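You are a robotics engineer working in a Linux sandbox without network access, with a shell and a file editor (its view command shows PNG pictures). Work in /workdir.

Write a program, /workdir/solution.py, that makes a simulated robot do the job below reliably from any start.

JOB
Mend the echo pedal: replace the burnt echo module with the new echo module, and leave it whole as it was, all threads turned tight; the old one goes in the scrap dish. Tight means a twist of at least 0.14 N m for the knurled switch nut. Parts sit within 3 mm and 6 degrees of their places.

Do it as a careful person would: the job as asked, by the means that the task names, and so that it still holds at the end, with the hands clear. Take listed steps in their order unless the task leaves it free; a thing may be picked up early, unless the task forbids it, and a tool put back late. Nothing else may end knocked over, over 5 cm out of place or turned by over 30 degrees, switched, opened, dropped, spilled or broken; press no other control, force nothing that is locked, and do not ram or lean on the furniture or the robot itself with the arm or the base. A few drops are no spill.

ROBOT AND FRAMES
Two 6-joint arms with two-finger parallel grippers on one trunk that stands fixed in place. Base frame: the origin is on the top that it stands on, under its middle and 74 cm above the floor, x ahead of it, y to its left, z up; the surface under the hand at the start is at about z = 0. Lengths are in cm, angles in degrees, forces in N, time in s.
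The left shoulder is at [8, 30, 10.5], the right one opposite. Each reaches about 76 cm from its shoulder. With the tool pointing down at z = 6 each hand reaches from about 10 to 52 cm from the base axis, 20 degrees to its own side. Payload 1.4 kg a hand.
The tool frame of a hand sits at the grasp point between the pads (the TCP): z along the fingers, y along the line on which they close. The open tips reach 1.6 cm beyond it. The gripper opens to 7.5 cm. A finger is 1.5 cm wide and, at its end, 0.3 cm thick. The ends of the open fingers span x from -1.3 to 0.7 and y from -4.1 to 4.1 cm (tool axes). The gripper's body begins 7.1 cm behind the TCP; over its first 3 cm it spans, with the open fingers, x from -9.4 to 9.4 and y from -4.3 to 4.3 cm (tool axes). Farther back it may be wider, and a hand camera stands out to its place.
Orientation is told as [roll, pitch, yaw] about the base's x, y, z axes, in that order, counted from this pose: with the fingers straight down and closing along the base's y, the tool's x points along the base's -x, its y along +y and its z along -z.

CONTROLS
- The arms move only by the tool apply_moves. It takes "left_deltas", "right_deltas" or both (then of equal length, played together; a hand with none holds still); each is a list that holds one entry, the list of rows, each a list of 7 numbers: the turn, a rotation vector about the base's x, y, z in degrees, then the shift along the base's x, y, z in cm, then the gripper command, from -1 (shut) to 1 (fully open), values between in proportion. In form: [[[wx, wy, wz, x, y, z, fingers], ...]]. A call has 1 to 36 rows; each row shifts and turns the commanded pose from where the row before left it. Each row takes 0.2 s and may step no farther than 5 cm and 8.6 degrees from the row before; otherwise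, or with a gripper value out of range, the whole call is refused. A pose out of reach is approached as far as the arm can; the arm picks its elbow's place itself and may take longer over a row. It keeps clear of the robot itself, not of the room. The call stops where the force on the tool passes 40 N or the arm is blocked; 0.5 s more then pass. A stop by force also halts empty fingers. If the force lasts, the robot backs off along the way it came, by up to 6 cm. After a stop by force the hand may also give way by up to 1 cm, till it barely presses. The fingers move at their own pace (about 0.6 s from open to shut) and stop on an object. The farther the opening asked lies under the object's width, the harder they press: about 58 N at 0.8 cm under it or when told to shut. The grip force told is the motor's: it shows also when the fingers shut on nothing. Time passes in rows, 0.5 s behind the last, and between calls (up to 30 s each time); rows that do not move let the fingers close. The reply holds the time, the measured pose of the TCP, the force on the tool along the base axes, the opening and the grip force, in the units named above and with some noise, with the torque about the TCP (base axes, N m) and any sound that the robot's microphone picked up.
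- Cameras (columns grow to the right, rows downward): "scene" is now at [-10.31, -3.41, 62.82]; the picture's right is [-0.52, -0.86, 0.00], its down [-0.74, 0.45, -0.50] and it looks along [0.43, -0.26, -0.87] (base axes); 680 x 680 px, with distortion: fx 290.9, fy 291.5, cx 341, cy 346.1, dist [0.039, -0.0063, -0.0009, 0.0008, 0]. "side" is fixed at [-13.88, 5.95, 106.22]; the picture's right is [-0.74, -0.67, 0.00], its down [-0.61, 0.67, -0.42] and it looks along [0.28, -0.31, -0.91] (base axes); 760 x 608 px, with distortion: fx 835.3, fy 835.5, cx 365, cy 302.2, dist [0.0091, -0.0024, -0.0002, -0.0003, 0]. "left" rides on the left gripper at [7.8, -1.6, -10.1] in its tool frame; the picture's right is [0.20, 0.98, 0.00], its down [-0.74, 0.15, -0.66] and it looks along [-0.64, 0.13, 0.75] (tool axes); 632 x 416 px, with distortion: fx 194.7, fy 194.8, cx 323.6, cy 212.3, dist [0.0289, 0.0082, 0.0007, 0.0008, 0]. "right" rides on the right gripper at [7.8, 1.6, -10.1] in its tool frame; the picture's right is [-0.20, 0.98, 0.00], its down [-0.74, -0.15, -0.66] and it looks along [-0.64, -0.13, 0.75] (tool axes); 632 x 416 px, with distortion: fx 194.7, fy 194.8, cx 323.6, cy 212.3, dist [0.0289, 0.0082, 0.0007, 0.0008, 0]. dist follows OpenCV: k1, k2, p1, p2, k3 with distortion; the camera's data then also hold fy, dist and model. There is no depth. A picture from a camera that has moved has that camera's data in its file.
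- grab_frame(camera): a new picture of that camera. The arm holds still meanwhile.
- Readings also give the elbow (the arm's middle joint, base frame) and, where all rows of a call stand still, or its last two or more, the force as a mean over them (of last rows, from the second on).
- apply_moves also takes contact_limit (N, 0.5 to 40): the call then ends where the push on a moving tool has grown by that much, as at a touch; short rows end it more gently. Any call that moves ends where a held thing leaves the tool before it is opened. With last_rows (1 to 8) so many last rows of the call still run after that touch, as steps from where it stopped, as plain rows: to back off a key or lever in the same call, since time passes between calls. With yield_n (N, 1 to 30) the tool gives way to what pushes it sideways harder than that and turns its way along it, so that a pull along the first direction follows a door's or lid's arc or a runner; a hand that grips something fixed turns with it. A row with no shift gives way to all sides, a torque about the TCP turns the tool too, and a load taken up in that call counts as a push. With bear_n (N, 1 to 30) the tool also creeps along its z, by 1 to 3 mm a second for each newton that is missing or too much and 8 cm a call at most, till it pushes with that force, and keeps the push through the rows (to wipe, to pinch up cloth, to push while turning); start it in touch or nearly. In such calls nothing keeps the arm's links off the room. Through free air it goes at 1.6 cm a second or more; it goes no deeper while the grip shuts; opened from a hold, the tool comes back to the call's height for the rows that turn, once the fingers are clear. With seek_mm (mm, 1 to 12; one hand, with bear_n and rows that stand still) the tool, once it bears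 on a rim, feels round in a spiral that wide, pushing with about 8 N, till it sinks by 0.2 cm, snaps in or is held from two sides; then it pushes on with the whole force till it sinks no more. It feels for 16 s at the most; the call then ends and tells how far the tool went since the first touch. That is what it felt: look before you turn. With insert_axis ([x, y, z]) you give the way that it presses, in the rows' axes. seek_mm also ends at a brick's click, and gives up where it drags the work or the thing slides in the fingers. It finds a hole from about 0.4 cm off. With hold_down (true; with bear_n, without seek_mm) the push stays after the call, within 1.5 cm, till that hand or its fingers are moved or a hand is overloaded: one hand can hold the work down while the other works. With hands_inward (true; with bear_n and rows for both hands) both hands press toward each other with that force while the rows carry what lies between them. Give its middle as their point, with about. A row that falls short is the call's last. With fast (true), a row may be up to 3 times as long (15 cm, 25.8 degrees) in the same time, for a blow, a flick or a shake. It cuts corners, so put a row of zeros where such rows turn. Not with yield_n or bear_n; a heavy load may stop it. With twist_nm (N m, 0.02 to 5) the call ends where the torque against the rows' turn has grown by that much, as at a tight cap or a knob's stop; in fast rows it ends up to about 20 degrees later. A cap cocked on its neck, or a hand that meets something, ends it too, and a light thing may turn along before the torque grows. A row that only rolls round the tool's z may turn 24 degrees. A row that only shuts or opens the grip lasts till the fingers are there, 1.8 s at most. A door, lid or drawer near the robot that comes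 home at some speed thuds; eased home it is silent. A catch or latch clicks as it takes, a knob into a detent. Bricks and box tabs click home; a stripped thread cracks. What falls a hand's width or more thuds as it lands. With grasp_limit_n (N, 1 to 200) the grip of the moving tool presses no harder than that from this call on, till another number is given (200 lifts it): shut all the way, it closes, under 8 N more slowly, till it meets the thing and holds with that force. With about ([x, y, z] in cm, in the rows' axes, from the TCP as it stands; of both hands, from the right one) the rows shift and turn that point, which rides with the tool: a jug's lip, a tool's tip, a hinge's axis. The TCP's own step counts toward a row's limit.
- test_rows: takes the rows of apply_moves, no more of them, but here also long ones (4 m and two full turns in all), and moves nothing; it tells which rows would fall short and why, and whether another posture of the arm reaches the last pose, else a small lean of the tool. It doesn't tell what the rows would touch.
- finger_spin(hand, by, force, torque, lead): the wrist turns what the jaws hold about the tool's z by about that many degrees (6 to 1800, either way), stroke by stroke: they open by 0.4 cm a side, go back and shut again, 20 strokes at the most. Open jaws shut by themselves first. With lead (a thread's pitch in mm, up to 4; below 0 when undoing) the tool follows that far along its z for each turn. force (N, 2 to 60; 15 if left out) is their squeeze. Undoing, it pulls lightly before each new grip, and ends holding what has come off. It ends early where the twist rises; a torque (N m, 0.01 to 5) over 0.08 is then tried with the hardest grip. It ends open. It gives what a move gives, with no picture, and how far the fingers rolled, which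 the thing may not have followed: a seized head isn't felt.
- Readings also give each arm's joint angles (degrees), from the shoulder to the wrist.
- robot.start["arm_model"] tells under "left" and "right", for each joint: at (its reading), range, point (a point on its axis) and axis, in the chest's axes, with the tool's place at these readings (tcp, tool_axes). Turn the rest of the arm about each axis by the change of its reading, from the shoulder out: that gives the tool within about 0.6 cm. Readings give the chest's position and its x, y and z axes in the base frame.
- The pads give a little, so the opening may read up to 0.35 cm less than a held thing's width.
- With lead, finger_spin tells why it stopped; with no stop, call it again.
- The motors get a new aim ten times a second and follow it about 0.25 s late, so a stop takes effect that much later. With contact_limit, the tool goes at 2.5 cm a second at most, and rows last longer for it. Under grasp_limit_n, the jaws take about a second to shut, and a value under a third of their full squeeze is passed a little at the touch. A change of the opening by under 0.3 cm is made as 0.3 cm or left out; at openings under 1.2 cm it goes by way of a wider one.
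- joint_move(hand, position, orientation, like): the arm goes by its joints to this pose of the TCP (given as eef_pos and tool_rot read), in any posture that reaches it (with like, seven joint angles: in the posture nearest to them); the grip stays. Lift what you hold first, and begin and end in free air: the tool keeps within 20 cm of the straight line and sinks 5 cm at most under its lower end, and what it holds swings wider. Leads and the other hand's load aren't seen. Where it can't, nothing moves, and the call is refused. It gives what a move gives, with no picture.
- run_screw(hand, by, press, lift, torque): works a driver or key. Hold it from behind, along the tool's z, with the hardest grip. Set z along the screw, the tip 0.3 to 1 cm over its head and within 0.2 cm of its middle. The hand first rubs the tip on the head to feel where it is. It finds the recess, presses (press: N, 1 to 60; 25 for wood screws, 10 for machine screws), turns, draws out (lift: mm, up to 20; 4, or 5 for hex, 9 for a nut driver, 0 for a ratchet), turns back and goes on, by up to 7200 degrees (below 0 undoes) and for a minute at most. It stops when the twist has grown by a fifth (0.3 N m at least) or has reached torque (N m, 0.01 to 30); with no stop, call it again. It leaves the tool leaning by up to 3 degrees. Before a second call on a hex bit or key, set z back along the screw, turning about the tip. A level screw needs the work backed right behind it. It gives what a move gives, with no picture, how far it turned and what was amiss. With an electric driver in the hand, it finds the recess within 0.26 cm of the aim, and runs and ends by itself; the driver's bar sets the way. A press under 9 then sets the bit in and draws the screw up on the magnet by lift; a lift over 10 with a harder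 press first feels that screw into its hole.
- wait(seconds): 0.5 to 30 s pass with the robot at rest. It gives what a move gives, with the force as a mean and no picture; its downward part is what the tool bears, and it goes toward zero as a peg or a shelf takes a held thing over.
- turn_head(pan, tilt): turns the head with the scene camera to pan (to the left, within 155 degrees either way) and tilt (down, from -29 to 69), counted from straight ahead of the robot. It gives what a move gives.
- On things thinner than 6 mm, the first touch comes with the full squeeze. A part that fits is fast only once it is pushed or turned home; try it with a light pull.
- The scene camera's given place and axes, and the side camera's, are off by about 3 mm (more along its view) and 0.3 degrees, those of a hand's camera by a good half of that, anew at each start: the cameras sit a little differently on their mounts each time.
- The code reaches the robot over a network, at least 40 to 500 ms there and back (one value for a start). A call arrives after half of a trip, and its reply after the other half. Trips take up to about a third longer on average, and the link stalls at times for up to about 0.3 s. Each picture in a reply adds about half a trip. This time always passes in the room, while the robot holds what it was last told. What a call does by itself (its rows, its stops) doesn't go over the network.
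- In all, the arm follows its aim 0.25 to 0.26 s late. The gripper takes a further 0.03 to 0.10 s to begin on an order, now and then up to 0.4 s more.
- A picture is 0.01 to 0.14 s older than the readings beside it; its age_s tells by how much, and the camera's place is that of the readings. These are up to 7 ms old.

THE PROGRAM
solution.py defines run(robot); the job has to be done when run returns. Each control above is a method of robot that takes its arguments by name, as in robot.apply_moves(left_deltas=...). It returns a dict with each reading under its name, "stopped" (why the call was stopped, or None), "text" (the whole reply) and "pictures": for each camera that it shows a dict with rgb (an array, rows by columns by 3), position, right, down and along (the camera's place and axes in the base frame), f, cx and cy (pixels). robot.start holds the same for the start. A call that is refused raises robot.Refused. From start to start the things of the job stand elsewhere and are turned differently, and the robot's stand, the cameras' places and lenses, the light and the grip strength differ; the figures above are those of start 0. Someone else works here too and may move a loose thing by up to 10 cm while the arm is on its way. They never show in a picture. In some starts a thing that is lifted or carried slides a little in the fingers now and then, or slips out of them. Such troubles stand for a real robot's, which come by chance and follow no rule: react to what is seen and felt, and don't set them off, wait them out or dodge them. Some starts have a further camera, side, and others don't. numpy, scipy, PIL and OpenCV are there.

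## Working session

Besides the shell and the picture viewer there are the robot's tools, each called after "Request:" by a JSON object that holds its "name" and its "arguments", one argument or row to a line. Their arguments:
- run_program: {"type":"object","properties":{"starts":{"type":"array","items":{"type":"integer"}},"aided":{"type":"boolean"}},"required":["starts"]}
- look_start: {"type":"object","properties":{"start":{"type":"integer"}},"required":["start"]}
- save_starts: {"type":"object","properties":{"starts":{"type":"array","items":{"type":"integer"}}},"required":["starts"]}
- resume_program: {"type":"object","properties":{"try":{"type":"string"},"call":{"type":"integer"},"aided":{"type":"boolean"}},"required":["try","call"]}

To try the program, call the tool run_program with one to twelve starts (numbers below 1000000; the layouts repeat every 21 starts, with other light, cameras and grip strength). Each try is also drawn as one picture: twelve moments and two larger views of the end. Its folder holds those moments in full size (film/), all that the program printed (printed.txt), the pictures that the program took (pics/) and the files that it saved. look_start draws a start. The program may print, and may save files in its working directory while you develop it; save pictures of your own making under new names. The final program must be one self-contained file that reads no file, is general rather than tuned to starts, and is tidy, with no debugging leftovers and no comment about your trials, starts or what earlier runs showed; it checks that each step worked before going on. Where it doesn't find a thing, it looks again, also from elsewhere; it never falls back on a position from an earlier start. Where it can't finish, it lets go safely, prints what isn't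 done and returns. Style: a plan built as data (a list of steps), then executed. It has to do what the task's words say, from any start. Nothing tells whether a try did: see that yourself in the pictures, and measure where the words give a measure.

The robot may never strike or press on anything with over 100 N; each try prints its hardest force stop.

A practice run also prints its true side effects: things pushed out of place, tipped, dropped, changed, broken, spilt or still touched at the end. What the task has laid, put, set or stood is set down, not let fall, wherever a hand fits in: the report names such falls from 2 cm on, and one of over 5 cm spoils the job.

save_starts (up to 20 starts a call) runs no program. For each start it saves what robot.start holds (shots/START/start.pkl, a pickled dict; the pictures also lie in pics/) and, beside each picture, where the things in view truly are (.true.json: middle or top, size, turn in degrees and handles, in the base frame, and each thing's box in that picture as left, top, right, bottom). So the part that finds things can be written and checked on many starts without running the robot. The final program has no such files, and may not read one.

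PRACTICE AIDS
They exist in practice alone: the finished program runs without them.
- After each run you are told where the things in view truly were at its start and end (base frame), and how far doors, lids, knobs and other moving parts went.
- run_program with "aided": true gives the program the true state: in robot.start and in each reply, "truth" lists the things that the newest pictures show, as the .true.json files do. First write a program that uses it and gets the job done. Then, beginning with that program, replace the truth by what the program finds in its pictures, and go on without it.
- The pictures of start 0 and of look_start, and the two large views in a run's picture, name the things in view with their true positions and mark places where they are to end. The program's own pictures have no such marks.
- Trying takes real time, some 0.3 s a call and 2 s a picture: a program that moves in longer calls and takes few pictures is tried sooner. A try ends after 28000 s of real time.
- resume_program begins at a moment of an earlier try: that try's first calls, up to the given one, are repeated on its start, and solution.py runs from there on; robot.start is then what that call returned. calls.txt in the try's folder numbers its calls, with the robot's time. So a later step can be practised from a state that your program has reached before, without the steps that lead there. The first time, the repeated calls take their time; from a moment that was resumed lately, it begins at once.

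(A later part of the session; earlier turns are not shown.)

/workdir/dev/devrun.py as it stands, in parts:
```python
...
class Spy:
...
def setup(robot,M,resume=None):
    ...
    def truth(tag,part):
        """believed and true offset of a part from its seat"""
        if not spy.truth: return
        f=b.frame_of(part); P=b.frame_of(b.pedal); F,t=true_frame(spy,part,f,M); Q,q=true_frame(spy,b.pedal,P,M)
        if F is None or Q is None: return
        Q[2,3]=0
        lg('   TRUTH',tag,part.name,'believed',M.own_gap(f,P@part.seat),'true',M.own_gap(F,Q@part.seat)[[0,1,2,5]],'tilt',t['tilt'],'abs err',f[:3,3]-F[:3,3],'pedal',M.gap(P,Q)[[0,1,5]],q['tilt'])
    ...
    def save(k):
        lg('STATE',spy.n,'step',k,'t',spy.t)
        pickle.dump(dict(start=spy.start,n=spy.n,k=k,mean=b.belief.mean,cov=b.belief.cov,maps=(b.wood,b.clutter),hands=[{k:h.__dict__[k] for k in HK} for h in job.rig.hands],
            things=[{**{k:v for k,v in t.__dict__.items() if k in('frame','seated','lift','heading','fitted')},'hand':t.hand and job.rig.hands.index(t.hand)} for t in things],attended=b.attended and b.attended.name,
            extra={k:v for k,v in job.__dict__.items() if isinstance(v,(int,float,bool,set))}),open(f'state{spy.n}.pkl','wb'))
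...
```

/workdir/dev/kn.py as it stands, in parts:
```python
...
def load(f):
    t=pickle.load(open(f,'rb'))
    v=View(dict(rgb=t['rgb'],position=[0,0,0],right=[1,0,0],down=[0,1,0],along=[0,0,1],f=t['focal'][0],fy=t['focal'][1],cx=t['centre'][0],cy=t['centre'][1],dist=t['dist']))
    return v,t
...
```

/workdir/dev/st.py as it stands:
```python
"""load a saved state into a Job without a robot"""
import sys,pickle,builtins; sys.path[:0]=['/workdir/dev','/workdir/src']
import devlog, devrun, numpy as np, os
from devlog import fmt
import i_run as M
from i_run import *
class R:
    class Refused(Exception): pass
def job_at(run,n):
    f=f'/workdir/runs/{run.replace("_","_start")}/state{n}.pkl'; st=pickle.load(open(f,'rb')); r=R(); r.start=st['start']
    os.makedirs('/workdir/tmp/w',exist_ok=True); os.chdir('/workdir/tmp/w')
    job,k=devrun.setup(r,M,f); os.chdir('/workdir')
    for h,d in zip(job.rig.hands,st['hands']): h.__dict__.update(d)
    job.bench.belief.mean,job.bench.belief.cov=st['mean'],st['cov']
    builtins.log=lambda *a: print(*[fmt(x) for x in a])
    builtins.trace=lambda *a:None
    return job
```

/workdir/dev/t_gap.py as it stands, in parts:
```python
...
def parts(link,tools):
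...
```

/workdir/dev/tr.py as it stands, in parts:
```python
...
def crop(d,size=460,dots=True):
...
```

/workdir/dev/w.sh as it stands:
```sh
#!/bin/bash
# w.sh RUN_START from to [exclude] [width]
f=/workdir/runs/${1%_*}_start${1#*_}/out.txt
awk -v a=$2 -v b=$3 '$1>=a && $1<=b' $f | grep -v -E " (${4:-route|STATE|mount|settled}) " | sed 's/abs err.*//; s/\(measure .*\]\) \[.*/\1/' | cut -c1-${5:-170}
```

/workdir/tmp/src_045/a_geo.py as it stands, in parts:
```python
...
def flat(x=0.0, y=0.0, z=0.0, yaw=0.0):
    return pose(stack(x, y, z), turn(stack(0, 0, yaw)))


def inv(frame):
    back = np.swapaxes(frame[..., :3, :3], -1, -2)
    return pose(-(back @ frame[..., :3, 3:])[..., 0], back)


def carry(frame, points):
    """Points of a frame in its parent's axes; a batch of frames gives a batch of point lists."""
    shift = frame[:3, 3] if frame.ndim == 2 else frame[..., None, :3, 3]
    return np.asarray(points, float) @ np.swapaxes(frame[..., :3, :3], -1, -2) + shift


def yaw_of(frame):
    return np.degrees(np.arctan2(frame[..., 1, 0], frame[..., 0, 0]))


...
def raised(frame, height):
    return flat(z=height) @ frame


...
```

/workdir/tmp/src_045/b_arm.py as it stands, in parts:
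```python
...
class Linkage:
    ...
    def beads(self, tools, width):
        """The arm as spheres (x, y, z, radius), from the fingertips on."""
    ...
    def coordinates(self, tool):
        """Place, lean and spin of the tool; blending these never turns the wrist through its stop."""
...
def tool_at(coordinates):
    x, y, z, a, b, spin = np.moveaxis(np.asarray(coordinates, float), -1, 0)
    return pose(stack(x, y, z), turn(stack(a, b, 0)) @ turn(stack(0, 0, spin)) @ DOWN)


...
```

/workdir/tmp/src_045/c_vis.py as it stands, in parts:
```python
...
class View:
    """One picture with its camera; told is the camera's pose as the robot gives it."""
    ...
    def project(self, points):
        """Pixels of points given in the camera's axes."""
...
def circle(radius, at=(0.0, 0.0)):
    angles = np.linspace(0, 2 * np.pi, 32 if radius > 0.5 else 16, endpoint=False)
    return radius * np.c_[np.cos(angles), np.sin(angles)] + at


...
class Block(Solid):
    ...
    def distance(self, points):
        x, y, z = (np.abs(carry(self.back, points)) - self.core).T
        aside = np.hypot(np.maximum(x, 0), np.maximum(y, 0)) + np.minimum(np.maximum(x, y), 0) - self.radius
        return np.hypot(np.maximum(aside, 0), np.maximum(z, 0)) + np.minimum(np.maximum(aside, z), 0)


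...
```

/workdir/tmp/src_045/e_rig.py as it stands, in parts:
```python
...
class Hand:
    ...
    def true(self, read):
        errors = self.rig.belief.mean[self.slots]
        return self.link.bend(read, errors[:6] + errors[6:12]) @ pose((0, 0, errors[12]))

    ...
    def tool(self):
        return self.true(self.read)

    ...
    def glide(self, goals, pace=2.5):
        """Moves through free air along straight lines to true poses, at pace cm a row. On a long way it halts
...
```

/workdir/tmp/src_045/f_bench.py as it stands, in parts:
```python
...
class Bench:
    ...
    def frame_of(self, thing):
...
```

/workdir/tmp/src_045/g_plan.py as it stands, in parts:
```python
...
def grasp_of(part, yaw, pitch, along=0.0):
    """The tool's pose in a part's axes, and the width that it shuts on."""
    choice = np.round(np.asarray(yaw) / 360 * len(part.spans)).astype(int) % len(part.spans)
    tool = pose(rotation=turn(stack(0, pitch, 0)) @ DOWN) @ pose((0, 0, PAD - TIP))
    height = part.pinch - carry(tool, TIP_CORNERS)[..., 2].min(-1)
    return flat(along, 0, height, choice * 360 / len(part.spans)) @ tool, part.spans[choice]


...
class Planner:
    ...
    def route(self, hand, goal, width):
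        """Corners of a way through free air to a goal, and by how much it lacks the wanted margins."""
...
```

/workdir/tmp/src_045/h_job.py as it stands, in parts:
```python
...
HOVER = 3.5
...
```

```bash
cd /workdir; dev/w.sh 046_105 355 400 "STATE|mount|measure|gauge|TRUTH" 170; echo; dev/w.sh 044_46 335 365 "STATE|mount|measure|gauge|TRUTH" 170
```

```text
357 settled right [0.05 -0.03 -0.01 -0.12 -0.33 0.20] lag [0.42 -0.01 0.04 -0.38 0.00 1.02]
358 shut nut 2.05 2.15
359 stroke 0.72 None [-0.51 0.17 -0.05 0.25 0.63 -1.07] [0.10 0.00 2.10] [-0.16 -0.20 -0.08] 1.94 back [0.40 -0.31]
360 lift test 0.91
361 pedal lift 0.91 0.87 [6.45 0.16 0.90]
371 settled right [-0.03 -0.00 -0.08 0.20 -0.20 0.07] lag [0.24 0.12 -0.04 -0.40 0.43 0.60]
372 shut nut 2.05 2.15
373 stroke 0.75 None [-0.18 0.21 0.02 0.51 -0.20 -0.46] [2.00 1.10 2.20] [0.02 0.07 -0.11] 2.05 back [-0.03 -0.36]
374 lift test 1.56
375 pedal lift 1.56 0.87 [6.25 -0.13 0.04]
375 ease right [-0.15 0.22 -0.38 0.50 -0.08 0.09]
377 ease left [1.90 -10.63 11.11 -28.14 -3.14 -0.30]
378 ease left [0.41 -0.48 0.97 -1.84 -1.17 0.25]
380 place nut [34.58 -43.20] -123.01 2.37 1584
380 route left [7.41 0.00 0.00 0.00] [0.00 0.24]
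381 leftover left 5.00 [0.55 -0.47 -2.69 4.70 1.51 0.17]
382 route right [10.89 0.00 0.00 0.00] [0.00 0.00]
388 settled right [0.02 -0.03 0.12 0.06 -0.25 0.19] lag [0.07 -0.05 -0.98 0.62 0.11 0.28]
389 touch right [0.23 -0.14 0.62 -0.25 -0.66 -0.01] [0.00 0.60 1.70]
389 set down nut [0.22 -0.11 0.19 -0.30 -0.42 -0.20]
394 leaflet 0.96 290.00 1.00 [41.79 -13.28 0.55]
394 spot spares dish ((0.92 169.90 [14.03 -3.36 -0.62]))
394 spot scrap dish ()
394 == lift_off cover park cover
394 best right [3.14 102.20 2.16 -0.10] 5.11
394 route right [12.56 0.00 0.00 0.00] [0.00 0.16]
395    MOVED echo pedal leaflet (42.20 -13.10 13.30) (41.80 -11.40 13.30)
399 settled right [0.01 0.03 -0.03 0.05 0.07 -0.20] lag [-0.39 1.20 -0.77 0.05 0.02 0.42]

335 touch right [0.14 -0.08 0.32 -0.09 -0.20 -0.10] [0.50 -0.20 1.00]
336 touch right [0.09 -0.01 0.25 -0.09 -0.30 0.00] [-1.00 -0.20 2.10]
337 touch right [0.07 -0.10 0.54 -0.09 -0.40 -0.10] [1.60 0.10 3.10]
337 set down nut [0.07 -0.17 -0.41 -0.02 -0.30 -0.24]
341 == lift_off cover park cover
341 best right [0.00 153.51 -6.65 1.29] 4.40
341 route right [7.95 0.00 0.00 0.00] [0.00 0.00]
346 settled right [-0.01 -0.08 -0.05 -0.24 -0.17 -0.14] lag [-0.65 -0.13 0.06 0.07 1.53 -0.39]
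351 settled right [0.06 0.14 0.08 0.13 -0.14 0.13] lag [-0.80 0.15 -0.69 0.45 1.49 -0.38]
354 settled right [-0.04 -0.01 0.03 -0.03 -0.11 0.10] lag [-0.64 -0.26 -0.42 0.50 1.31 -0.36]
355 shut cover 5.78 5.80
357 settled right [-0.02 -0.01 0.07 -0.03 0.22 -0.09] lag [-0.60 -0.63 -0.59 0.54 1.43 -0.36]
359 settled right [-0.09 -0.01 0.00 -0.19 0.23 -0.07] lag [-0.59 -0.30 -0.95 0.89 1.39 -0.12]
361 settled right [0.10 0.04 0.12 0.19 -0.24 0.18] lag [-0.69 -0.66 -0.79 0.50 1.42 -0.30]
361 place cover [28.07 -1.41] -95.98 3.79 26
361 route right [9.99 0.00 0.00 0.00] [0.00 0.00]
362    MOVED echo pedal leaflet (43.70 -11.00 13.30) (44.00 -9.20 13.30)
365 settled right [0.03 0.02 -0.07 0.13 -0.20 -0.08] lag [0.23 -1.29 1.63 -2.12 0.12 0.74]
```

```bash
cd /workdir; ls runs/046_start105/pics | sed -n '1,6p'; ls runs/046_start105/pics | wc -l;  ls runs/046_start105/pics | grep -E "^(39[3-9]|40[01])"; sed -n '392,399p' runs/046_start105/calls.txt | cut -c1-220; python - <<'E'
import json
for t in json.load(open('shots/0/pics/000_scene.true.json')) if isinstance(json.load(open('shots/0/pics/000_scene.true.json')),list) else json.load(open('shots/0/pics/000_scene.true.json')).get('things',[]):
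    if 'leaflet' in t['name']: print(t)
E
```

```text
000_left.json
000_left.png
000_right.json
000_right.png
000_scene.json
000_scene.png
454
394_right.json
394_right.png
396_right.json
396_right.png
392 677.7 s apply_moves
393 677.8 s grab_frame
394 678.1 s grab_frame
395 690.4 s apply_moves
396 691.9 s apply_moves
397 692.0 s grab_frame
398 693.4 s apply_moves
399 694.3 s apply_moves
```

```bash
cd /workdir; export OMP_NUM_THREADS=1; ls runs/046_start105/state39*; python - <<'E'
import sys; sys.path.insert(0,'dev')
from st import *
import pickle
T=pickle.load(open('tmp/truth.pkl','rb')); tt=T[0]; tt=[x[0] if isinstance(x,list) else x for x in (tt.values() if isinstance(tt,dict) else tt)]
print([x for x in tt if 'leaflet' in x['name']])
job=job_at('046_105',394); b=job.bench; h=job.rig.hands[1]
print(h.link.coordinates(h.tool).round(1), job.rig.hands[0].link.coordinates(job.rig.hands[0].tool).round(1), b.leaflet.frame[:3,3], yaw_of(b.leaflet.frame))
cover=b.parts['cover']; g,span=grasp_of(cover,102.2,2.16,-0.1)
goal=raised(b.frame_of(cover)@g,HOVER)
way,lack=job.planner.route(h,goal,7.5)
cs=np.array([h.link.coordinates(t) for t in [h.tool,*way]]); print(cs.round(1))
for a,c in zip(cs,cs[1:]):
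    for p in np.linspace(a,c,5):
        be=h.link.beads(tool_at(p),7.5); loc=carry(inv(b.leaflet.frame),be[:,:3]); d=b.leaflet.blocks[0].distance(loc)-be[:,3]
        k=d.argmin(); print(p.round(0),d.min().round(1),k,be[k].round(1))
E
```

```text
runs/046_start105/state394.pkl
[]
[ 34.4 -43.1   5.6   0.1  -0.1  -9.2] [19.8 45.1 14.9  0.1 -0.6 50.2] [ 41.79 -13.28   0.  ] -92.28518920525359
route right [12.56 0.00 0.00 0.00] [0.00 0.16]
[[ 34.4 -43.1   5.6   0.1  -0.1  -9.2]
 [ 34.4 -43.1  12.6   0.1  -0.1  -9.2]
 [ 27.9 -33.7  12.6  -1.   -0.3  48.3]
 [ 21.5 -24.3  12.6  -2.1  -0.6 105.8]
 [ 21.5 -24.3   7.   -2.1  -0.6 105.8]]
[ 34. -43.   6.   0.  -0.  -9.] 2.8 24 [ 36.1 -38.4  10.3   1.5]
[ 34. -43.   7.   0.  -0.  -9.] 3.0 24 [ 36.1 -38.4  12.    1.5]
[ 34. -43.   9.   0.  -0.  -9.] 3.3 24 [ 36.1 -38.4  13.8   1.5]
[ 34. -43.  11.   0.  -0.  -9.] 3.7 24 [ 36.1 -38.4  15.5   1.5]
[ 34. -43.  13.   0.  -0.  -9.] 4.1 26 [ 38.3 -39.4  16.6   1.3]
[ 34. -43.  13.   0.  -0.  -9.] 4.1 26 [ 38.3 -39.4  16.6   1.3]
[ 33. -41.  13.  -0.  -0.   5.] 1.8 32 [ 40.3 -37.4  20.2   1.7]
[ 31. -38.  13.  -0.  -0.  20.] 1.9 31 [ 38.5 -35.8  20.2   1.7]
[ 30. -36.  13.  -1.  -0.  34.] 2.5 30 [ 37.5 -33.9  20.2   1.7]
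[ 28. -34.  13.  -1.  -0.  48.] 4.1 29 [ 34.9 -32.4  18.    1.3]
[ 28. -34.  13.  -1.  -0.  48.] 4.1 29 [ 34.9 -32.4  18.    1.3]
[ 26. -31.  13.  -1.  -0.  63.] 6.1 9 [ 30.3 -32.4  12.    0.3]
[ 25. -29.  13.  -2.  -0.  77.] 7.4 3 [ 28.5 -29.6  11.3   0.3]
[ 23. -27.  13.  -2.  -1.  91.] 8.8 1 [ 27.  -27.1  11.3   0.3]
[ 21. -24.  13.  -2.  -1. 106.] 10.4 1 [ 25.3 -23.7  11.2   0.3]
[ 21. -24.  13.  -2.  -1. 106.] 10.4 1 [ 25.3 -23.7  11.2   0.3]
[ 21. -24.  11.  -2.  -1. 106.] 9.7 1 [ 25.3 -23.7   9.8   0.3]
[ 21. -24.  10.  -2.  -1. 106.] 9.0 1 [ 25.3 -23.7   8.5   0.3]
[ 21. -24.   8.  -2.  -1. 106.] 8.3 1 [ 25.3 -23.7   7.1   0.3]
[ 21. -24.   7.  -2.  -1. 106.] 7.6 1 [ 25.3 -23.7   5.7   0.3]
```

View /workdir/runs/046_start105/film.png

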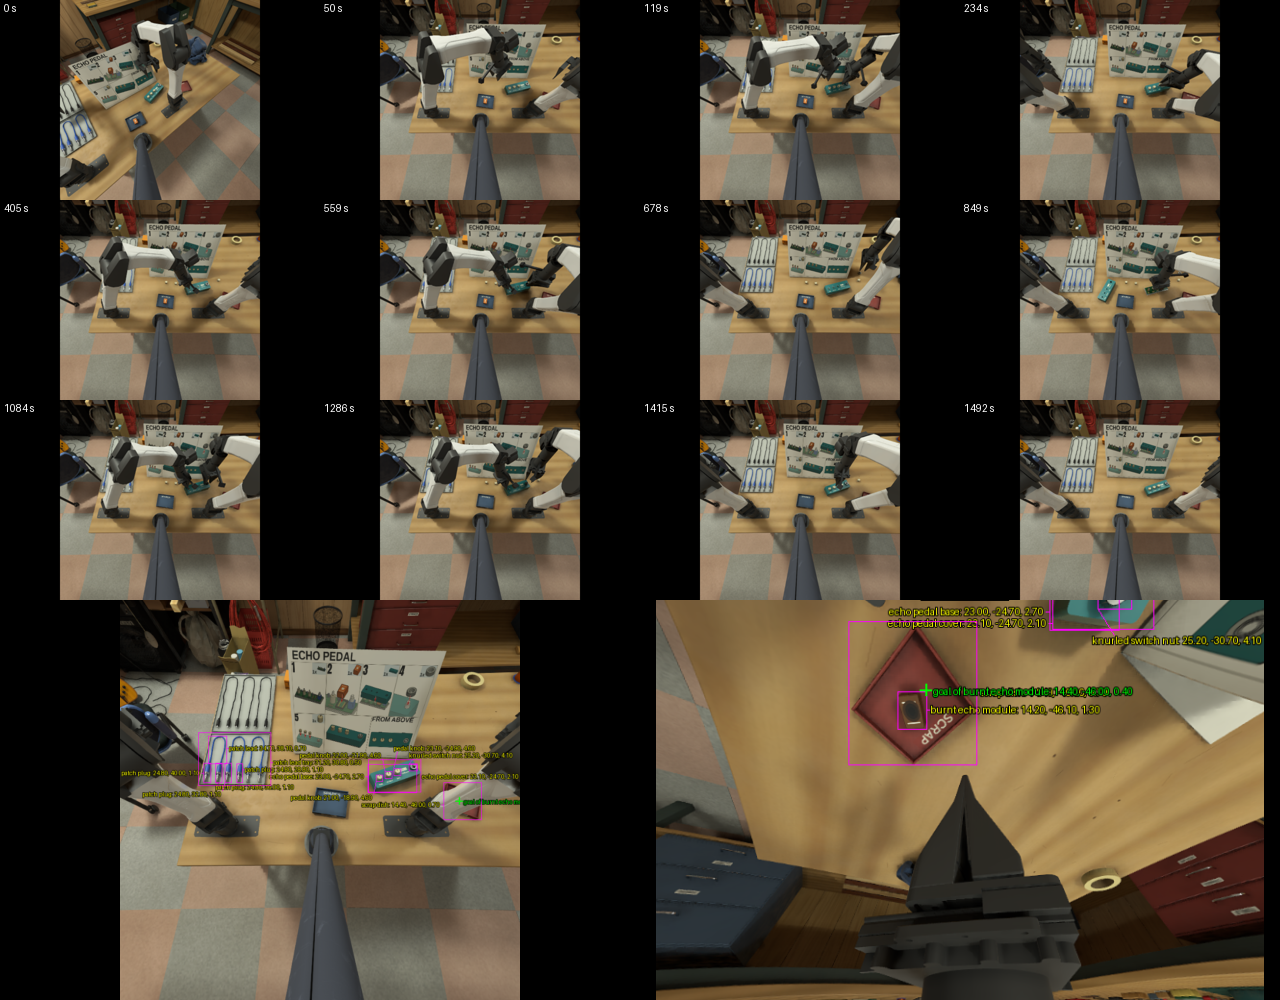

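```bash
cd /workdir; export OMP_NUM_THREADS=1; python - <<'E'
import sys; sys.path.insert(0,'dev')
from st import *
job=job_at('044_46',341); b=job.bench; h=job.rig.hands[1]; l=job.rig.hands[0]
print(h.link.coordinates(h.tool).round(1), l.link.coordinates(l.tool).round(1), b.leaflet.frame[:3,3], yaw_of(b.leaflet.frame))
cover=b.parts['cover']; g,span=grasp_of(cover,153.51,-6.65,1.29)
a0=b.frame_of(cover)@g
cs=np.array([h.link.coordinates(t) for t in [h.tool,raised(h.tool,7.95-h.tool[2,3]),raised(a0,4.5),a0,raised(a0,5.9),raised(flat(28.07,-1.41,0,-95.98)@g,7),raised(flat(28.07,-1.41,0,-95.98)@g,2)]]); print(cs.round(1))
for a,c in zip(cs,cs[1:]):
    for p in np.linspace(a,c,4)[1:]:
        be=h.link.beads(tool_at(p),5.8); loc=carry(inv(b.leaflet.frame),be[:,:3]); d=b.leaflet.blocks[0].distance(loc)-be[:,3]
        k=d.argmin(); print(p.round(0),d.min().round(1),k,be[k].round(1))
E
grep -n "leaflet" runs/044_start46/out.txt | head; grep -h MOVED runs/04[46]*/out.txt | grep -v "if o"
```

```text
[ 32.6 -38.    4.9   2.5   0.3 -92.4] [19.  45.1 15.1 -0.1 -0.  50.1] [ 44.32 -10.49   0.  ] -90.33866881458798
[[ 32.6 -38.    4.9   2.5   0.3 -92.4]
 [ 32.6 -38.    8.    2.5   0.3 -92.4]
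 [ 24.3 -20.6   8.1   5.5   3.7 123.8]
 [ 24.3 -20.6   3.6   5.5   3.7 123.8]
 [ 24.3 -20.6   9.5   5.5   3.7 123.8]
 [ 27.9  -2.8  10.    6.6  -0.7  84. ]
 [ 27.9  -2.8   5.    6.6  -0.7  84. ]]
[ 33. -38.   6.   3.   0. -92.] 5.7 45 [ 34.5 -30.7  16.4   2. ]
[ 33. -38.   7.   3.   0. -92.] 6.1 0 [ 35.6 -37.6   5.6   0.3]
[ 33. -38.   8.   3.   0. -92.] 6.2 0 [ 35.6 -37.6   6.6   0.3]
[ 30. -32.   8.   4.   1. -20.] 2.5 32 [ 38.2 -32.9  15.4   1.7]
[ 27. -26.   8.   5.   3.  52.] 5.8 29 [ 33.5 -24.6  13.3   1.3]
[ 24. -21.   8.   6.   4. 124.] 9.2 1 [ 26.9 -19.2   6.7   0.3]
[ 24. -21.   7.   6.   4. 124.] 8.5 1 [ 26.9 -19.2   5.2   0.3]
[ 24. -21.   5.   6.   4. 124.] 7.7 1 [ 26.9 -19.2   3.7   0.3]
[ 24. -21.   4.   6.   4. 124.] 7.2 1 [ 26.9 -19.2   2.2   0.3]
[ 24. -21.   6.   6.   4. 124.] 8.0 1 [ 26.9 -19.2   4.1   0.3]
[ 24. -21.   8.   6.   4. 124.] 8.9 1 [ 26.9 -19.2   6.1   0.3]
[ 24. -21.   9.   6.   4. 124.] 9.9 1 [ 26.9 -19.2   8.1   0.3]
[ 25. -15.  10.   6.   2. 111.] 8.7 1 [ 28.4 -13.9   8.2   0.3]
[27. -9. 10.  6.  1. 97.] 7.7 1 [29.7 -8.7  8.4  0.3]
[28. -3. 10.  7. -1. 84.] 6.8 3 [31.  -2.7  8.7  0.3]
[28. -3.  8.  7. -1. 84.] 6.0 3 [31.  -2.7  7.   0.3]
[28. -3.  7.  7. -1. 84.] 5.1 3 [31.  -2.7  5.3  0.3]
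[28. -3.  5.  7. -1. 84.] 4.3 3 [31.  -2.7  3.7  0.3]
3:2 leaflet 0.98 246.00 [44.32 -10.49 -0.44]
318:362    MOVED echo pedal leaflet (43.70 -11.00 13.30) (44.00 -9.20 13.30)
362    MOVED echo pedal leaflet (43.70 -11.00 13.30) (44.00 -9.20 13.30)
395    MOVED echo pedal leaflet (42.20 -13.10 13.30) (41.80 -11.40 13.30)
```

```bash
cd /workdir; cat > solution.py <<'F'
import sys; sys.path.insert(0,'/workdir/dev'); sys.path.insert(0,'/workdir/src')
import devrun, numpy as np, builtins
import i_run as M
from i_run import *
from PIL import Image
def run(robot):
    job,k=devrun.setup(robot,M,'/workdir/runs/046_start105/state394.pkl')
    b=job.bench; h=job.rig.hands[1]; spy=job.rig.robot
    cs=np.array([[34.4,-43.1,5.6,0.1,-0.1,-9.2],[34.4,-43.1,12.6,0.1,-0.1,-9.2],[27.9,-33.7,12.6,-1.,-0.3,48.3],[21.5,-24.3,12.6,-2.1,-0.6,105.8]])
    h.opening=7.5; last=None
    for a,c,n in zip(cs,cs[1:],(3,8,3)):
        for p in np.linspace(a,c,n+1)[1:]:
            h.glide([tool_at(p)])
            r=spy.grab_frame(camera='scene')
            t=spy.truth.get('echo pedal leaflet',[{}])[0]
            be=h.link.beads(h.tool,h.width); loc=carry(inv(b.leaflet.frame),be[:,:3]); d=b.leaflet.blocks[0].distance(loc)-be[:,3]
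            print(spy.n,h.link.coordinates(h.tool).round(1),d.min().round(1),d.argmin(),t.get('centre'),t.get('size'),t.get('yaw'),h.force)
            if 'side' in spy.start['pictures']: spy.grab_frame(camera='side')
F
python -c "import solution"; ls runs/046_start105/pics | head -8
```

```text
000_left.json
000_left.png
000_right.json
000_right.png
000_scene.json
000_scene.png
000_side.json
000_side.png
```

Request:
{"name": "resume_program", "arguments": {
  "try": "046_start105",
  "call": 394,
  "aided": true
}}

```text
start 105: the program ran to its end; ended at 698 s after 42 calls; force stops 0; side effects: none; picture: runs/047_start105/film.png
truly, at the start (base frame, cm): echo pedal base middle [23.1, -24.9, 2.7], turned -75.0 degrees; echo pedal cover middle [23.1, -24.9, 2.2], turned -75.0 degrees; new echo module middle [13.5, -3.0, 1.3], turned -99.0 degrees; knurled switch nut middle [24.7, -31.0, 4.1], turned -75.0 degrees; pedal knob middle [21.5, -18.9, 4.6], turned -75.0 degrees; pedal knob middle [22.3, -22.0, 4.6], turned -75.0 degrees; pedal knob middle [23.1, -25.1, 4.6], turned -75.0 degrees; scrap dish top [14.4, -46.0, 0.4], turned -113.0 degrees; patch lead middle [34.7, 30.9, 0.7]; power plug middle [46.7, 28.8, 0.9], turned -90.0 degrees; power plug middle [46.7, 32.8, 0.9], turned -90.0 degrees; power plug middle [46.7, 25.6, 0.9], turned -90.0 degrees; patch lead middle [34.7, 23.7, 0.7]; power plug middle [46.7, 36.0, 0.9], turned -90.0 degrees; patch lead tray middle [31.2, 30.8, 0.5], turned -90.0 degrees; patch lead middle [34.7, 38.1, 0.7]
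truly, at the end (base frame, cm): echo pedal base middle [23.1, -24.7, 2.7], turned -75.0 degrees; echo pedal cover middle [23.2, -24.6, 2.2], turned -75.0 degrees; new echo module middle [13.5, -3.0, 1.3], turned -99.0 degrees; knurled switch nut middle [36.1, -43.5, 0.5], turned -19.0 degrees; pedal knob middle [28.3, -4.0, 0.8], turned -90.0 degrees; pedal knob middle [27.4, -10.8, 0.8], turned -85.0 degrees; pedal knob middle [29.8, -41.3, 0.8], turned -83.0 degrees; patch plug middle [24.8, 40.0, 1.1], turned -90.0 degrees; patch plug middle [24.8, 36.0, 1.1], turned -90.0 degrees; patch plug middle [24.8, 32.8, 1.1], turned -90.0 degrees; patch lead middle [34.7, 38.1, 0.7]; patch plug middle [24.8, 28.8, 1.1], turned -90.0 degrees; patch lead tray middle [31.2, 30.8, 0.5], turned -90.0 degrees; echo pedal leaflet middle [41.9, -11.2, 13.3], turned -93.0 degrees; patch lead middle [34.7, 30.9, 0.7]; patch plug middle [24.8, 25.6, 1.1], turned -90.0 degrees
396 [ 34.5 -43.2   8.   -0.   -0.4  -9. ] 3.1 24 None None None [-0.5  1.8 -1.8]
399 [ 34.4 -43.   10.2   0.1   0.   -8.9] 3.5 24 None None None [ 3.7 -1.3 -0.3]
402 [ 34.4 -43.   12.6   0.   -0.1  -8.9] 4.0 26 None None None [-6.   2.1 -5. ]
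405 [ 33.6 -42.1  12.8   0.1  -0.2  -2.9] 2.8 28 None None None [ 8.  -3.1  2.5]
408 [ 32.8 -40.8  12.6  -0.2   0.    5.3] 1.8 32 None None None [ 3.1 -1.2  1.4]
411 [ 32.1 -40.   12.7  -1.2  -1.   11.7] 1.5 32 None None None [ 5.7 -4.1  2.2]
414 [ 30.9 -38.2  12.4   0.2   0.5  20.2] 1.8 31 None None None [ 2.7 -0.1  1.1]
417 [ 30.2 -37.   12.7  -0.3  -0.2  26.8] 2.1 30 None None None [ 2.3 -1.5  0.4]
420 [ 29.6 -36.   12.6  -0.9  -0.3  34. ] 2.4 30 None None None [ 3.2 -0.4  2.2]
423 [ 28.7 -34.9  12.7  -1.   -0.6  40.9] 3.4 29 None None None [ 3.  -0.1  2. ]
426 [ 27.9 -33.7  12.6  -0.8  -0.4  48.4] 4.1 29 None None None [-1.   0.7 -1.2]
429 [ 25.8 -30.5  12.7  -1.2  -0.3  67. ] 6.6 3 None None None [-1.3 -1.5 -1.3]
432 [ 23.6 -27.4  12.6  -1.4  -0.8  86.8] 8.4 3 [41.9, -11.2, 13.3] [42.0, 19.3, 26.5] -93.0 [ 0.5  0.  -0.3]
435 [ 21.5 -24.2  12.7  -2.5  -0.5 105.7] 10.4 1 [41.9, -11.2, 13.3] [42.0, 19.3, 26.5] -93.0 [-0.9 -2.3 -2.5]
```

```bash
cd /workdir; ls runs/047_start105/pics | grep side.png | head -20; python - <<'E'
from PIL import Image
import glob
fs=sorted(glob.glob('runs/047_start105/pics/*_side.png'))
print(fs)
ims=[Image.open(f) for f in fs[-14:][2:10]]
W,H=ims[0].size
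out=Image.new('RGB',(4*480,2*420))
for k,im in enumerate(ims): out.paste(im.crop((220,0,700,420)),((k%4)*480,(k//4)*420))
out.save('tmp/m.png')
E
```

```text
442_side.png
445_side.png
448_side.png
451_side.png
454_side.png
457_side.png
460_side.png
463_side.png
466_side.png
469_side.png
472_side.png
475_side.png
478_side.png
481_side.png
['runs/047_start105/pics/442_side.png', 'runs/047_start105/pics/445_side.png', 'runs/047_start105/pics/448_side.png', 'runs/047_start105/pics/451_side.png', 'runs/047_start105/pics/454_side.png', 'runs/047_start105/pics/457_side.png', 'runs/047_start105/pics/460_side.png', 'runs/047_start105/pics/463_side.png', 'runs/047_start105/pics/466_side.png', 'runs/047_start105/pics/469_side.png', 'runs/047_start105/pics/472_side.png', 'runs/047_start105/pics/475_side.png', 'runs/047_start105/pics/478_side.png', 'runs/047_start105/pics/481_side.png']
```

View /workdir/tmp/m.png

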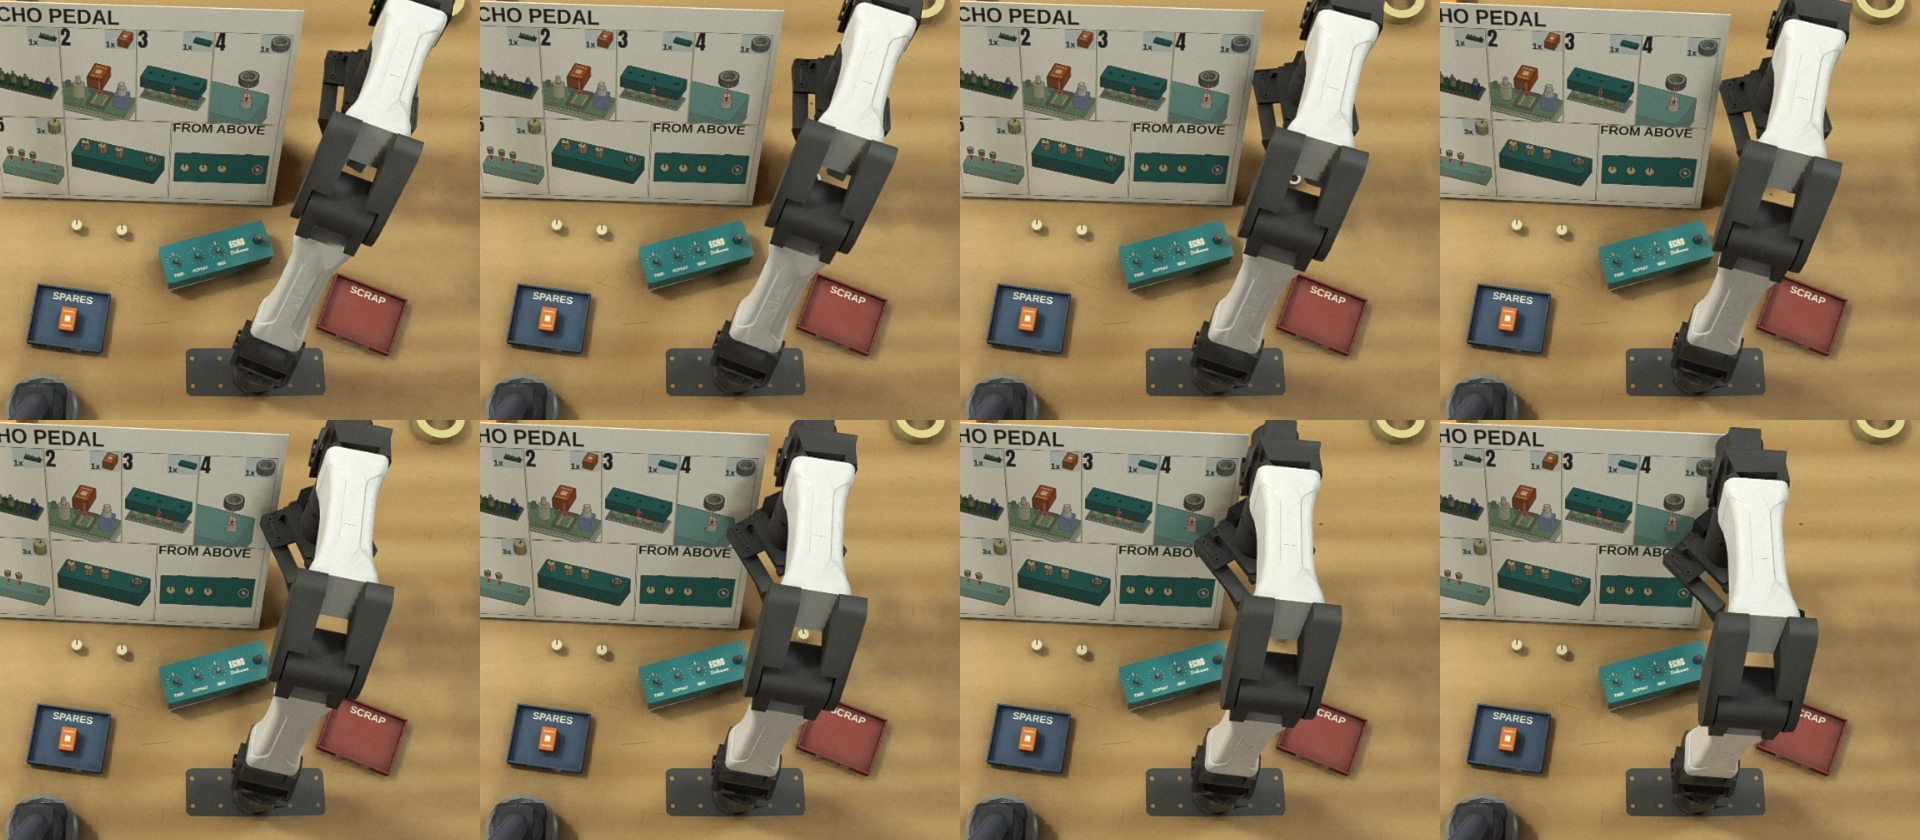

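```bash
cd /workdir; export OMP_NUM_THREADS=1; cat runs/047_start105/pics/454_side.json | head -c 600; echo; python - <<'E'
import sys,json; sys.path.insert(0,'dev')
from st import *
from PIL import Image
job=job_at('046_105',394); b=job.bench; h=job.rig.hands[1]
P={'451':[33.6,-42.1,12.8,0.1,-0.2,-2.9],'457':[32.1,-40.,12.7,-1.2,-1.,11.7],'469':[28.7,-34.9,12.7,-1.,-0.6,40.9],'478':[23.6,-27.4,12.6,-1.4,-0.8,86.8]}
outs=[]
for n,p in P.items():
    pic=dict(job.rig.robot.start['pictures']['side']); pic['rgb']=np.array(Image.open(f'runs/047_start105/pics/{n}_side.png'))[...,:3]
    v=View(pic); be=h.link.beads(tool_at(p),7.5); loc=carry(inv(v.told),be[:,:3]); px=v.project(loc)
    S=3; im=cv2.resize(pic['rgb'],None,fx=S,fy=S,interpolation=cv2.INTER_CUBIC); im=(255*(im/255)**0.6).astype(np.uint8)
    for q,l,r in list(zip(px,loc,be[:,3]))[20:52]: cv2.circle(im,tuple(((q+0.5)*S).astype(int)),int(r*835/l[2]*S),(0,255,0),1)
    for z in (0,10,15,20,26.5):
        q=v.project(carry(inv(v.told)@b.leaflet.frame,np.array([[21,-9.65+15.15*z/26.5,z]])))[0]; cv2.circle(im,tuple(((q+0.5)*S).astype(int)),3,(255,0,0),-1)
    outs.append(im[0:250*S,430*S:680*S])
Image.fromarray(np.vstack([np.hstack(outs[:2]),np.hstack(outs[2:])])).save('tmp/m.png')
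E
```

```text
{"position": [-14.74, -13.94, 107.59], "right": [-0.0048, -1.0, 0.0], "down": [-0.9611, 0.0046, -0.2763], "along": [0.2763, -0.0013, -0.9611], "f": 755.3, "cx": 365.0, "cy": 302.2, "fy": 755.5, "dist": [0.0091, -0.0024, -0.0002, -0.0003, 0], "model": "radial", "age_s": 0.099}
```

View /workdir/tmp/m.png

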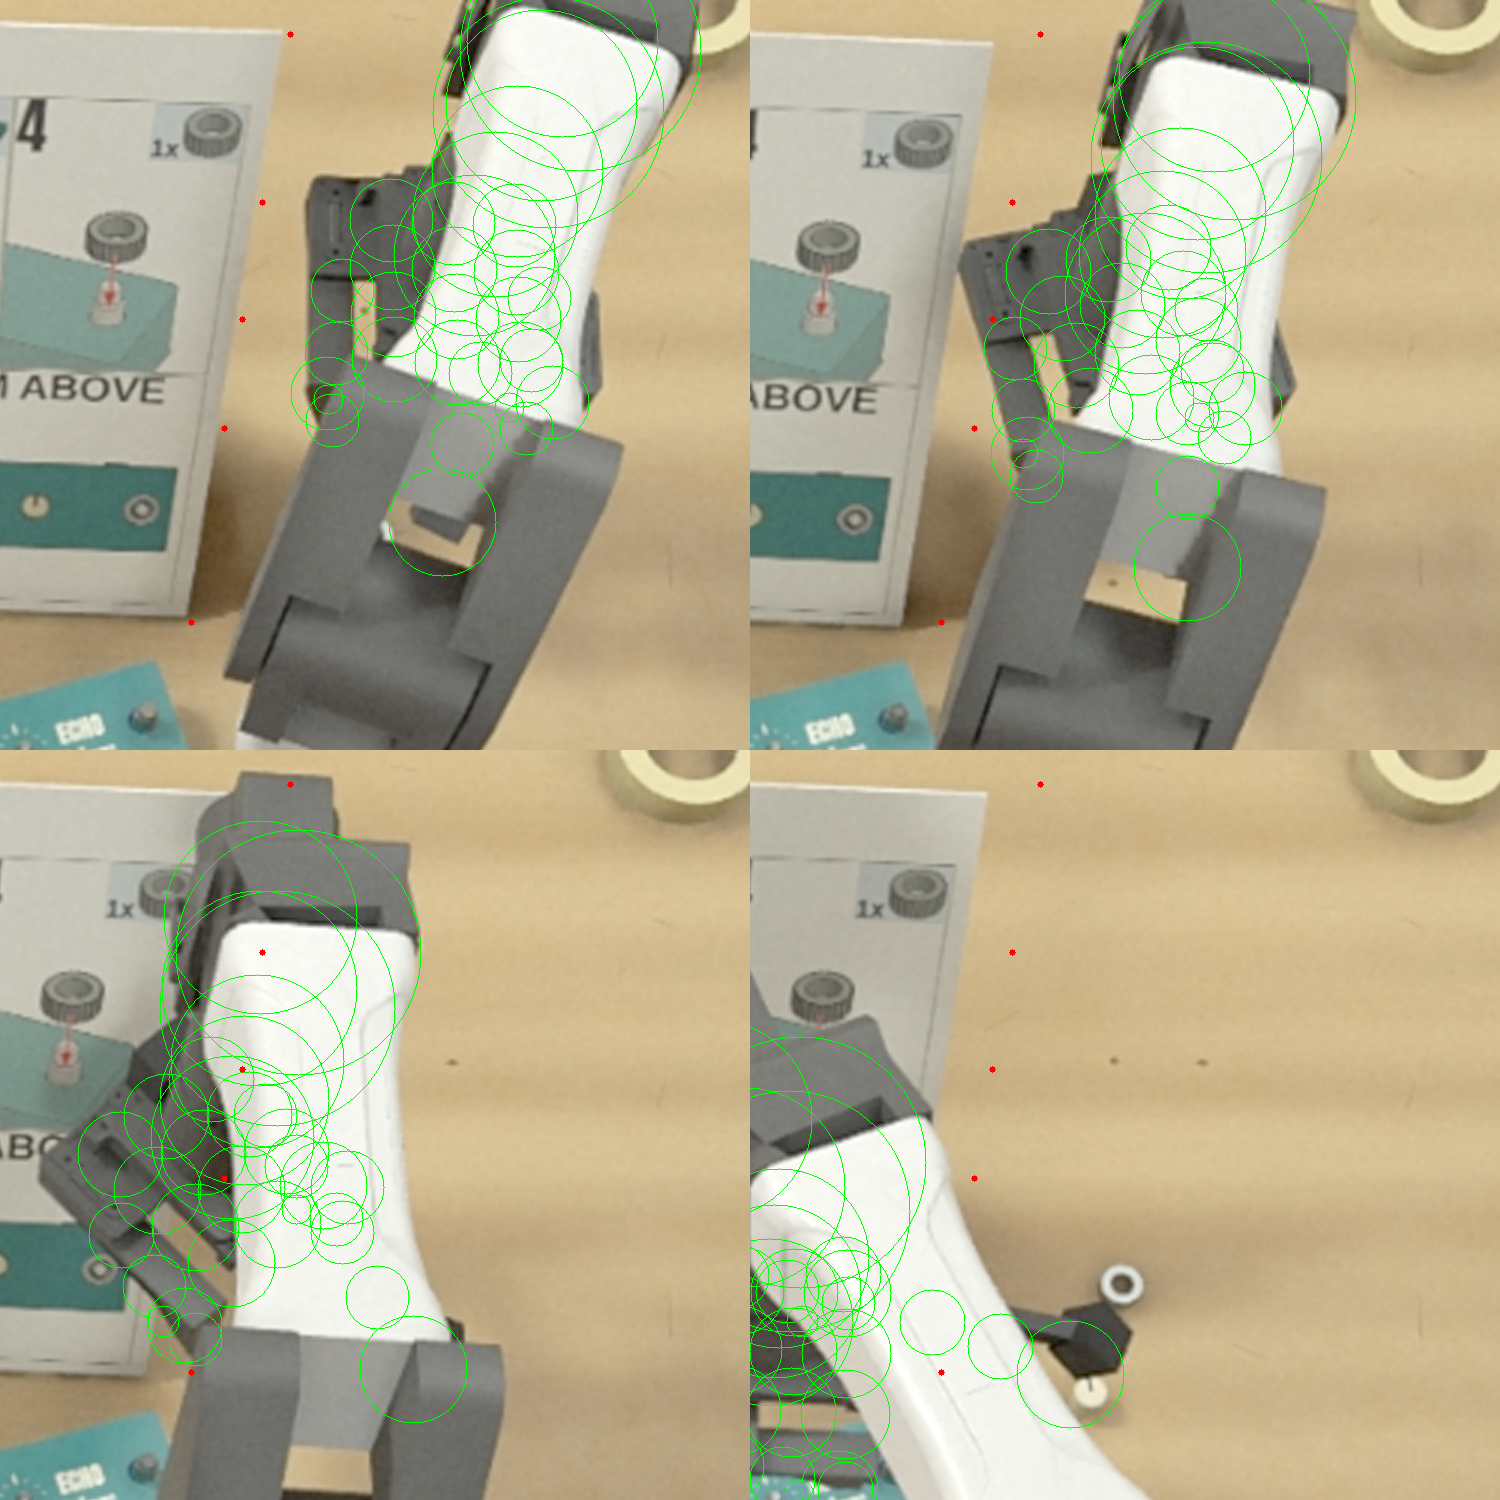

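```bash
cd /workdir; cat > solution.py <<'F'
import sys; sys.path.insert(0,'/workdir/dev'); sys.path.insert(0,'/workdir/src')
import devrun, numpy as np, builtins, cv2
import i_run as M
from i_run import *
def run(robot):
    job,k=devrun.setup(robot,M,'/workdir/runs/046_start105/state394.pkl')
    b=job.bench; h=job.rig.hands[1]; spy=job.rig.robot
    def pic(): return cv2.cvtColor(spy.grab_frame(camera='side')['pictures']['side']['rgb'],cv2.COLOR_RGB2GRAY).astype(np.float32)
    def probe(points,opening):
        h.opening=opening
        h.glide([tool_at(points[0])]); ref=pic()[5:133,170:298]
        for p in points[1:]:
            h.glide([tool_at(p)])
            s,_=cv2.phaseCorrelate(ref,pic()[5:133,170:298])
            be=h.link.beads(h.tool,h.width); loc=carry(inv(b.leaflet.frame),be[:,:3]); d=b.leaflet.blocks[0].distance(loc)-be[:,3]
            print(spy.n,h.link.coordinates(h.tool).round(1),d.min().round(1),d.argmin(),np.round(s,1),h.force)
            if np.hypot(*s)>2.5: break
        h.glide([tool_at(points[0])])
    h.glide([tool_at([34.4,-43.1,12.6,0,0,-9]),tool_at([26,-43,12.6,0,0,0])])
    probe([[x,-24,12.6,0,0,0] for x in [26,*np.arange(29,37,0.6)]],7.5)
    print()
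    probe([[x,-24,12.6,0,0,0] for x in [26,*np.arange(30,37,0.6)]],2.5)
    print()
    probe([[x,-24,12.6,0,0,45] for x in [26,*np.arange(30,37,0.6)]],7.5)
F
python -c "import solution"
```

```text
(no output)
```

Request:
{"name": "resume_program", "arguments": {
  "try": "046_start105",
  "call": 394,
  "aided": true
}}

```text
start 105: the program ran to its end; ended at 711 s after 50 calls; force stops 0; side effects: none; picture: runs/048_start105/film.png
truly, at the start (base frame, cm): echo pedal base middle [23.1, -24.9, 2.7], turned -75.0 degrees; echo pedal cover middle [23.1, -24.9, 2.2], turned -75.0 degrees; new echo module middle [13.5, -3.0, 1.3], turned -99.0 degrees; knurled switch nut middle [24.7, -31.0, 4.1], turned -75.0 degrees; pedal knob middle [21.5, -18.9, 4.6], turned -75.0 degrees; pedal knob middle [22.3, -22.0, 4.6], turned -75.0 degrees; pedal knob middle [23.1, -25.1, 4.6], turned -75.0 degrees; scrap dish top [14.4, -46.0, 0.4], turned -113.0 degrees; patch lead middle [34.7, 30.9, 0.7]; power plug middle [46.7, 28.8, 0.9], turned -90.0 degrees; power plug middle [46.7, 32.8, 0.9], turned -90.0 degrees; power plug middle [46.7, 25.6, 0.9], turned -90.0 degrees; patch lead middle [34.7, 23.7, 0.7]; power plug middle [46.7, 36.0, 0.9], turned -90.0 degrees; patch lead tray middle [31.2, 30.8, 0.5], turned -90.0 degrees; patch lead middle [34.7, 38.1, 0.7]
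truly, at the end (base frame, cm): echo pedal base middle [23.1, -24.7, 2.7], turned -75.0 degrees; echo pedal cover middle [23.2, -24.6, 2.2], turned -75.0 degrees; new echo module middle [13.5, -3.0, 1.3], turned -99.0 degrees; knurled switch nut middle [36.1, -43.5, 0.5], turned -19.0 degrees; pedal knob middle [28.3, -4.0, 0.8], turned -90.0 degrees; pedal knob middle [27.4, -10.8, 0.8], turned -85.0 degrees; pedal knob middle [29.8, -41.3, 0.8], turned -83.0 degrees; scrap dish top [14.4, -46.0, 0.4], turned -113.0 degrees; patch plug middle [24.8, 40.0, 1.1], turned -90.0 degrees; patch plug middle [24.8, 36.0, 1.1], turned -90.0 degrees; patch plug middle [24.8, 32.8, 1.1], turned -90.0 degrees; echo pedal leaflet middle [44.8, -13.5, 13.3], turned -88.0 degrees; patch lead middle [34.7, 38.1, 0.7]; patch plug middle [24.8, 28.8, 1.1], turned -90.0 degrees; patch lead tray middle [31.2, 30.8, 0.5], turned -90.0 degrees; patch lead middle [34.7, 30.9, 0.7]
399 [ 29.  -23.9  12.6   0.1  -0.3   0. ] 3.3 30 [-0. -0.] [-3.3 -0.3 -3. ]
401 [ 29.7 -24.1  12.6   0.1  -0.   -0.5] 2.8 30 [ 0. -0.] [-4.6  0.2 -2.4]
403 [ 30.2 -24.1  12.6  -0.2   0.2   0. ] 2.3 30 [0. 0.] [-6.2 -0.7 -3.1]
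405 [ 30.8 -24.   12.5  -0.2  -0.    0. ] 1.7 30 [-0.  0.] [-4.1 -1.9 -0.9]
407 [ 31.2 -23.9  12.8   0.1  -0.1  -0.2] 1.5 30 [-0.1 -0.3] [-2.7  1.6 -2. ]
409 [ 31.8 -24.1  12.8  -0.2  -0.3   0. ] 1.0 30 [ 0.5 -1.3] [-4.4  0.5  0.5]
411 [ 32.5 -24.   12.8   0.4   0.    0. ] 0.3 30 [ 0.8 -3.7] [-8.3  0.4 -1.8]

416 [ 29.9 -24.   12.6  -0.1  -0.4  -0.2] 2.6 30 [-0.  0.] [-4.5 -0.4 -2.3]
418 [ 30.5 -23.9  12.6  -0.1   0.3  -0.3] 2.0 30 [ 0. -0.] [-1.8  0.9 -1.1]
420 [ 31.3 -24.1  12.6  -0.1   0.3  -0.3] 1.3 30 [-0. -0.] [-3.4 -0.1 -2. ]
422 [ 31.8 -24.1  12.6   0.1  -0.1   0.3] 1.0 30 [0. 0.] [3.4 1.3 1.4]
424 [ 32.4 -23.9  12.6   0.1  -0.1   0.1] 0.4 30 [-0. -0.] [-2.7 -1.3 -1.9]
426 [ 32.8 -24.   12.8   0.2   0.    0.1] 0.1 30 [ 0.1 -0.6] [-4.4 -0.9 -0.9]
428 [ 33.4 -24.   12.9  -0.1  -0.2   0. ] -0.3 30 [ 0.2 -2.6] [-5.5 -1.5  1.4]

433 [ 29.8 -24.   12.6  -0.   -0.2  44.9] 2.7 29 [-0. -0.] [-3.9 -0.5 -1.4]
435 [ 30.7 -24.   12.6   0.1  -0.1  45.4] 2.0 29 [-0. -0.] [-6.5 -2.9 -3. ]
437 [ 31.2 -24.1  12.6  -0.1   0.1  45. ] 1.5 29 [-0.  0.] [ 1.3 -0.1  0.2]
439 [ 31.8 -24.   12.6   0.   -0.   44.9] 1.0 29 [-0.  -0.1] [-4.3 -1.1 -2.2]
441 [ 32.3 -24.1  12.7  -0.    0.1  44.8] 0.6 29 [ 0.4 -1. ] [-3.6 -0.7 -1.9]
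443 [ 33.  -24.   12.7   0.   -0.3  45. ] 0.1 29 [ 0.3 -2.8] [-4.  -0.5  0.3]
```

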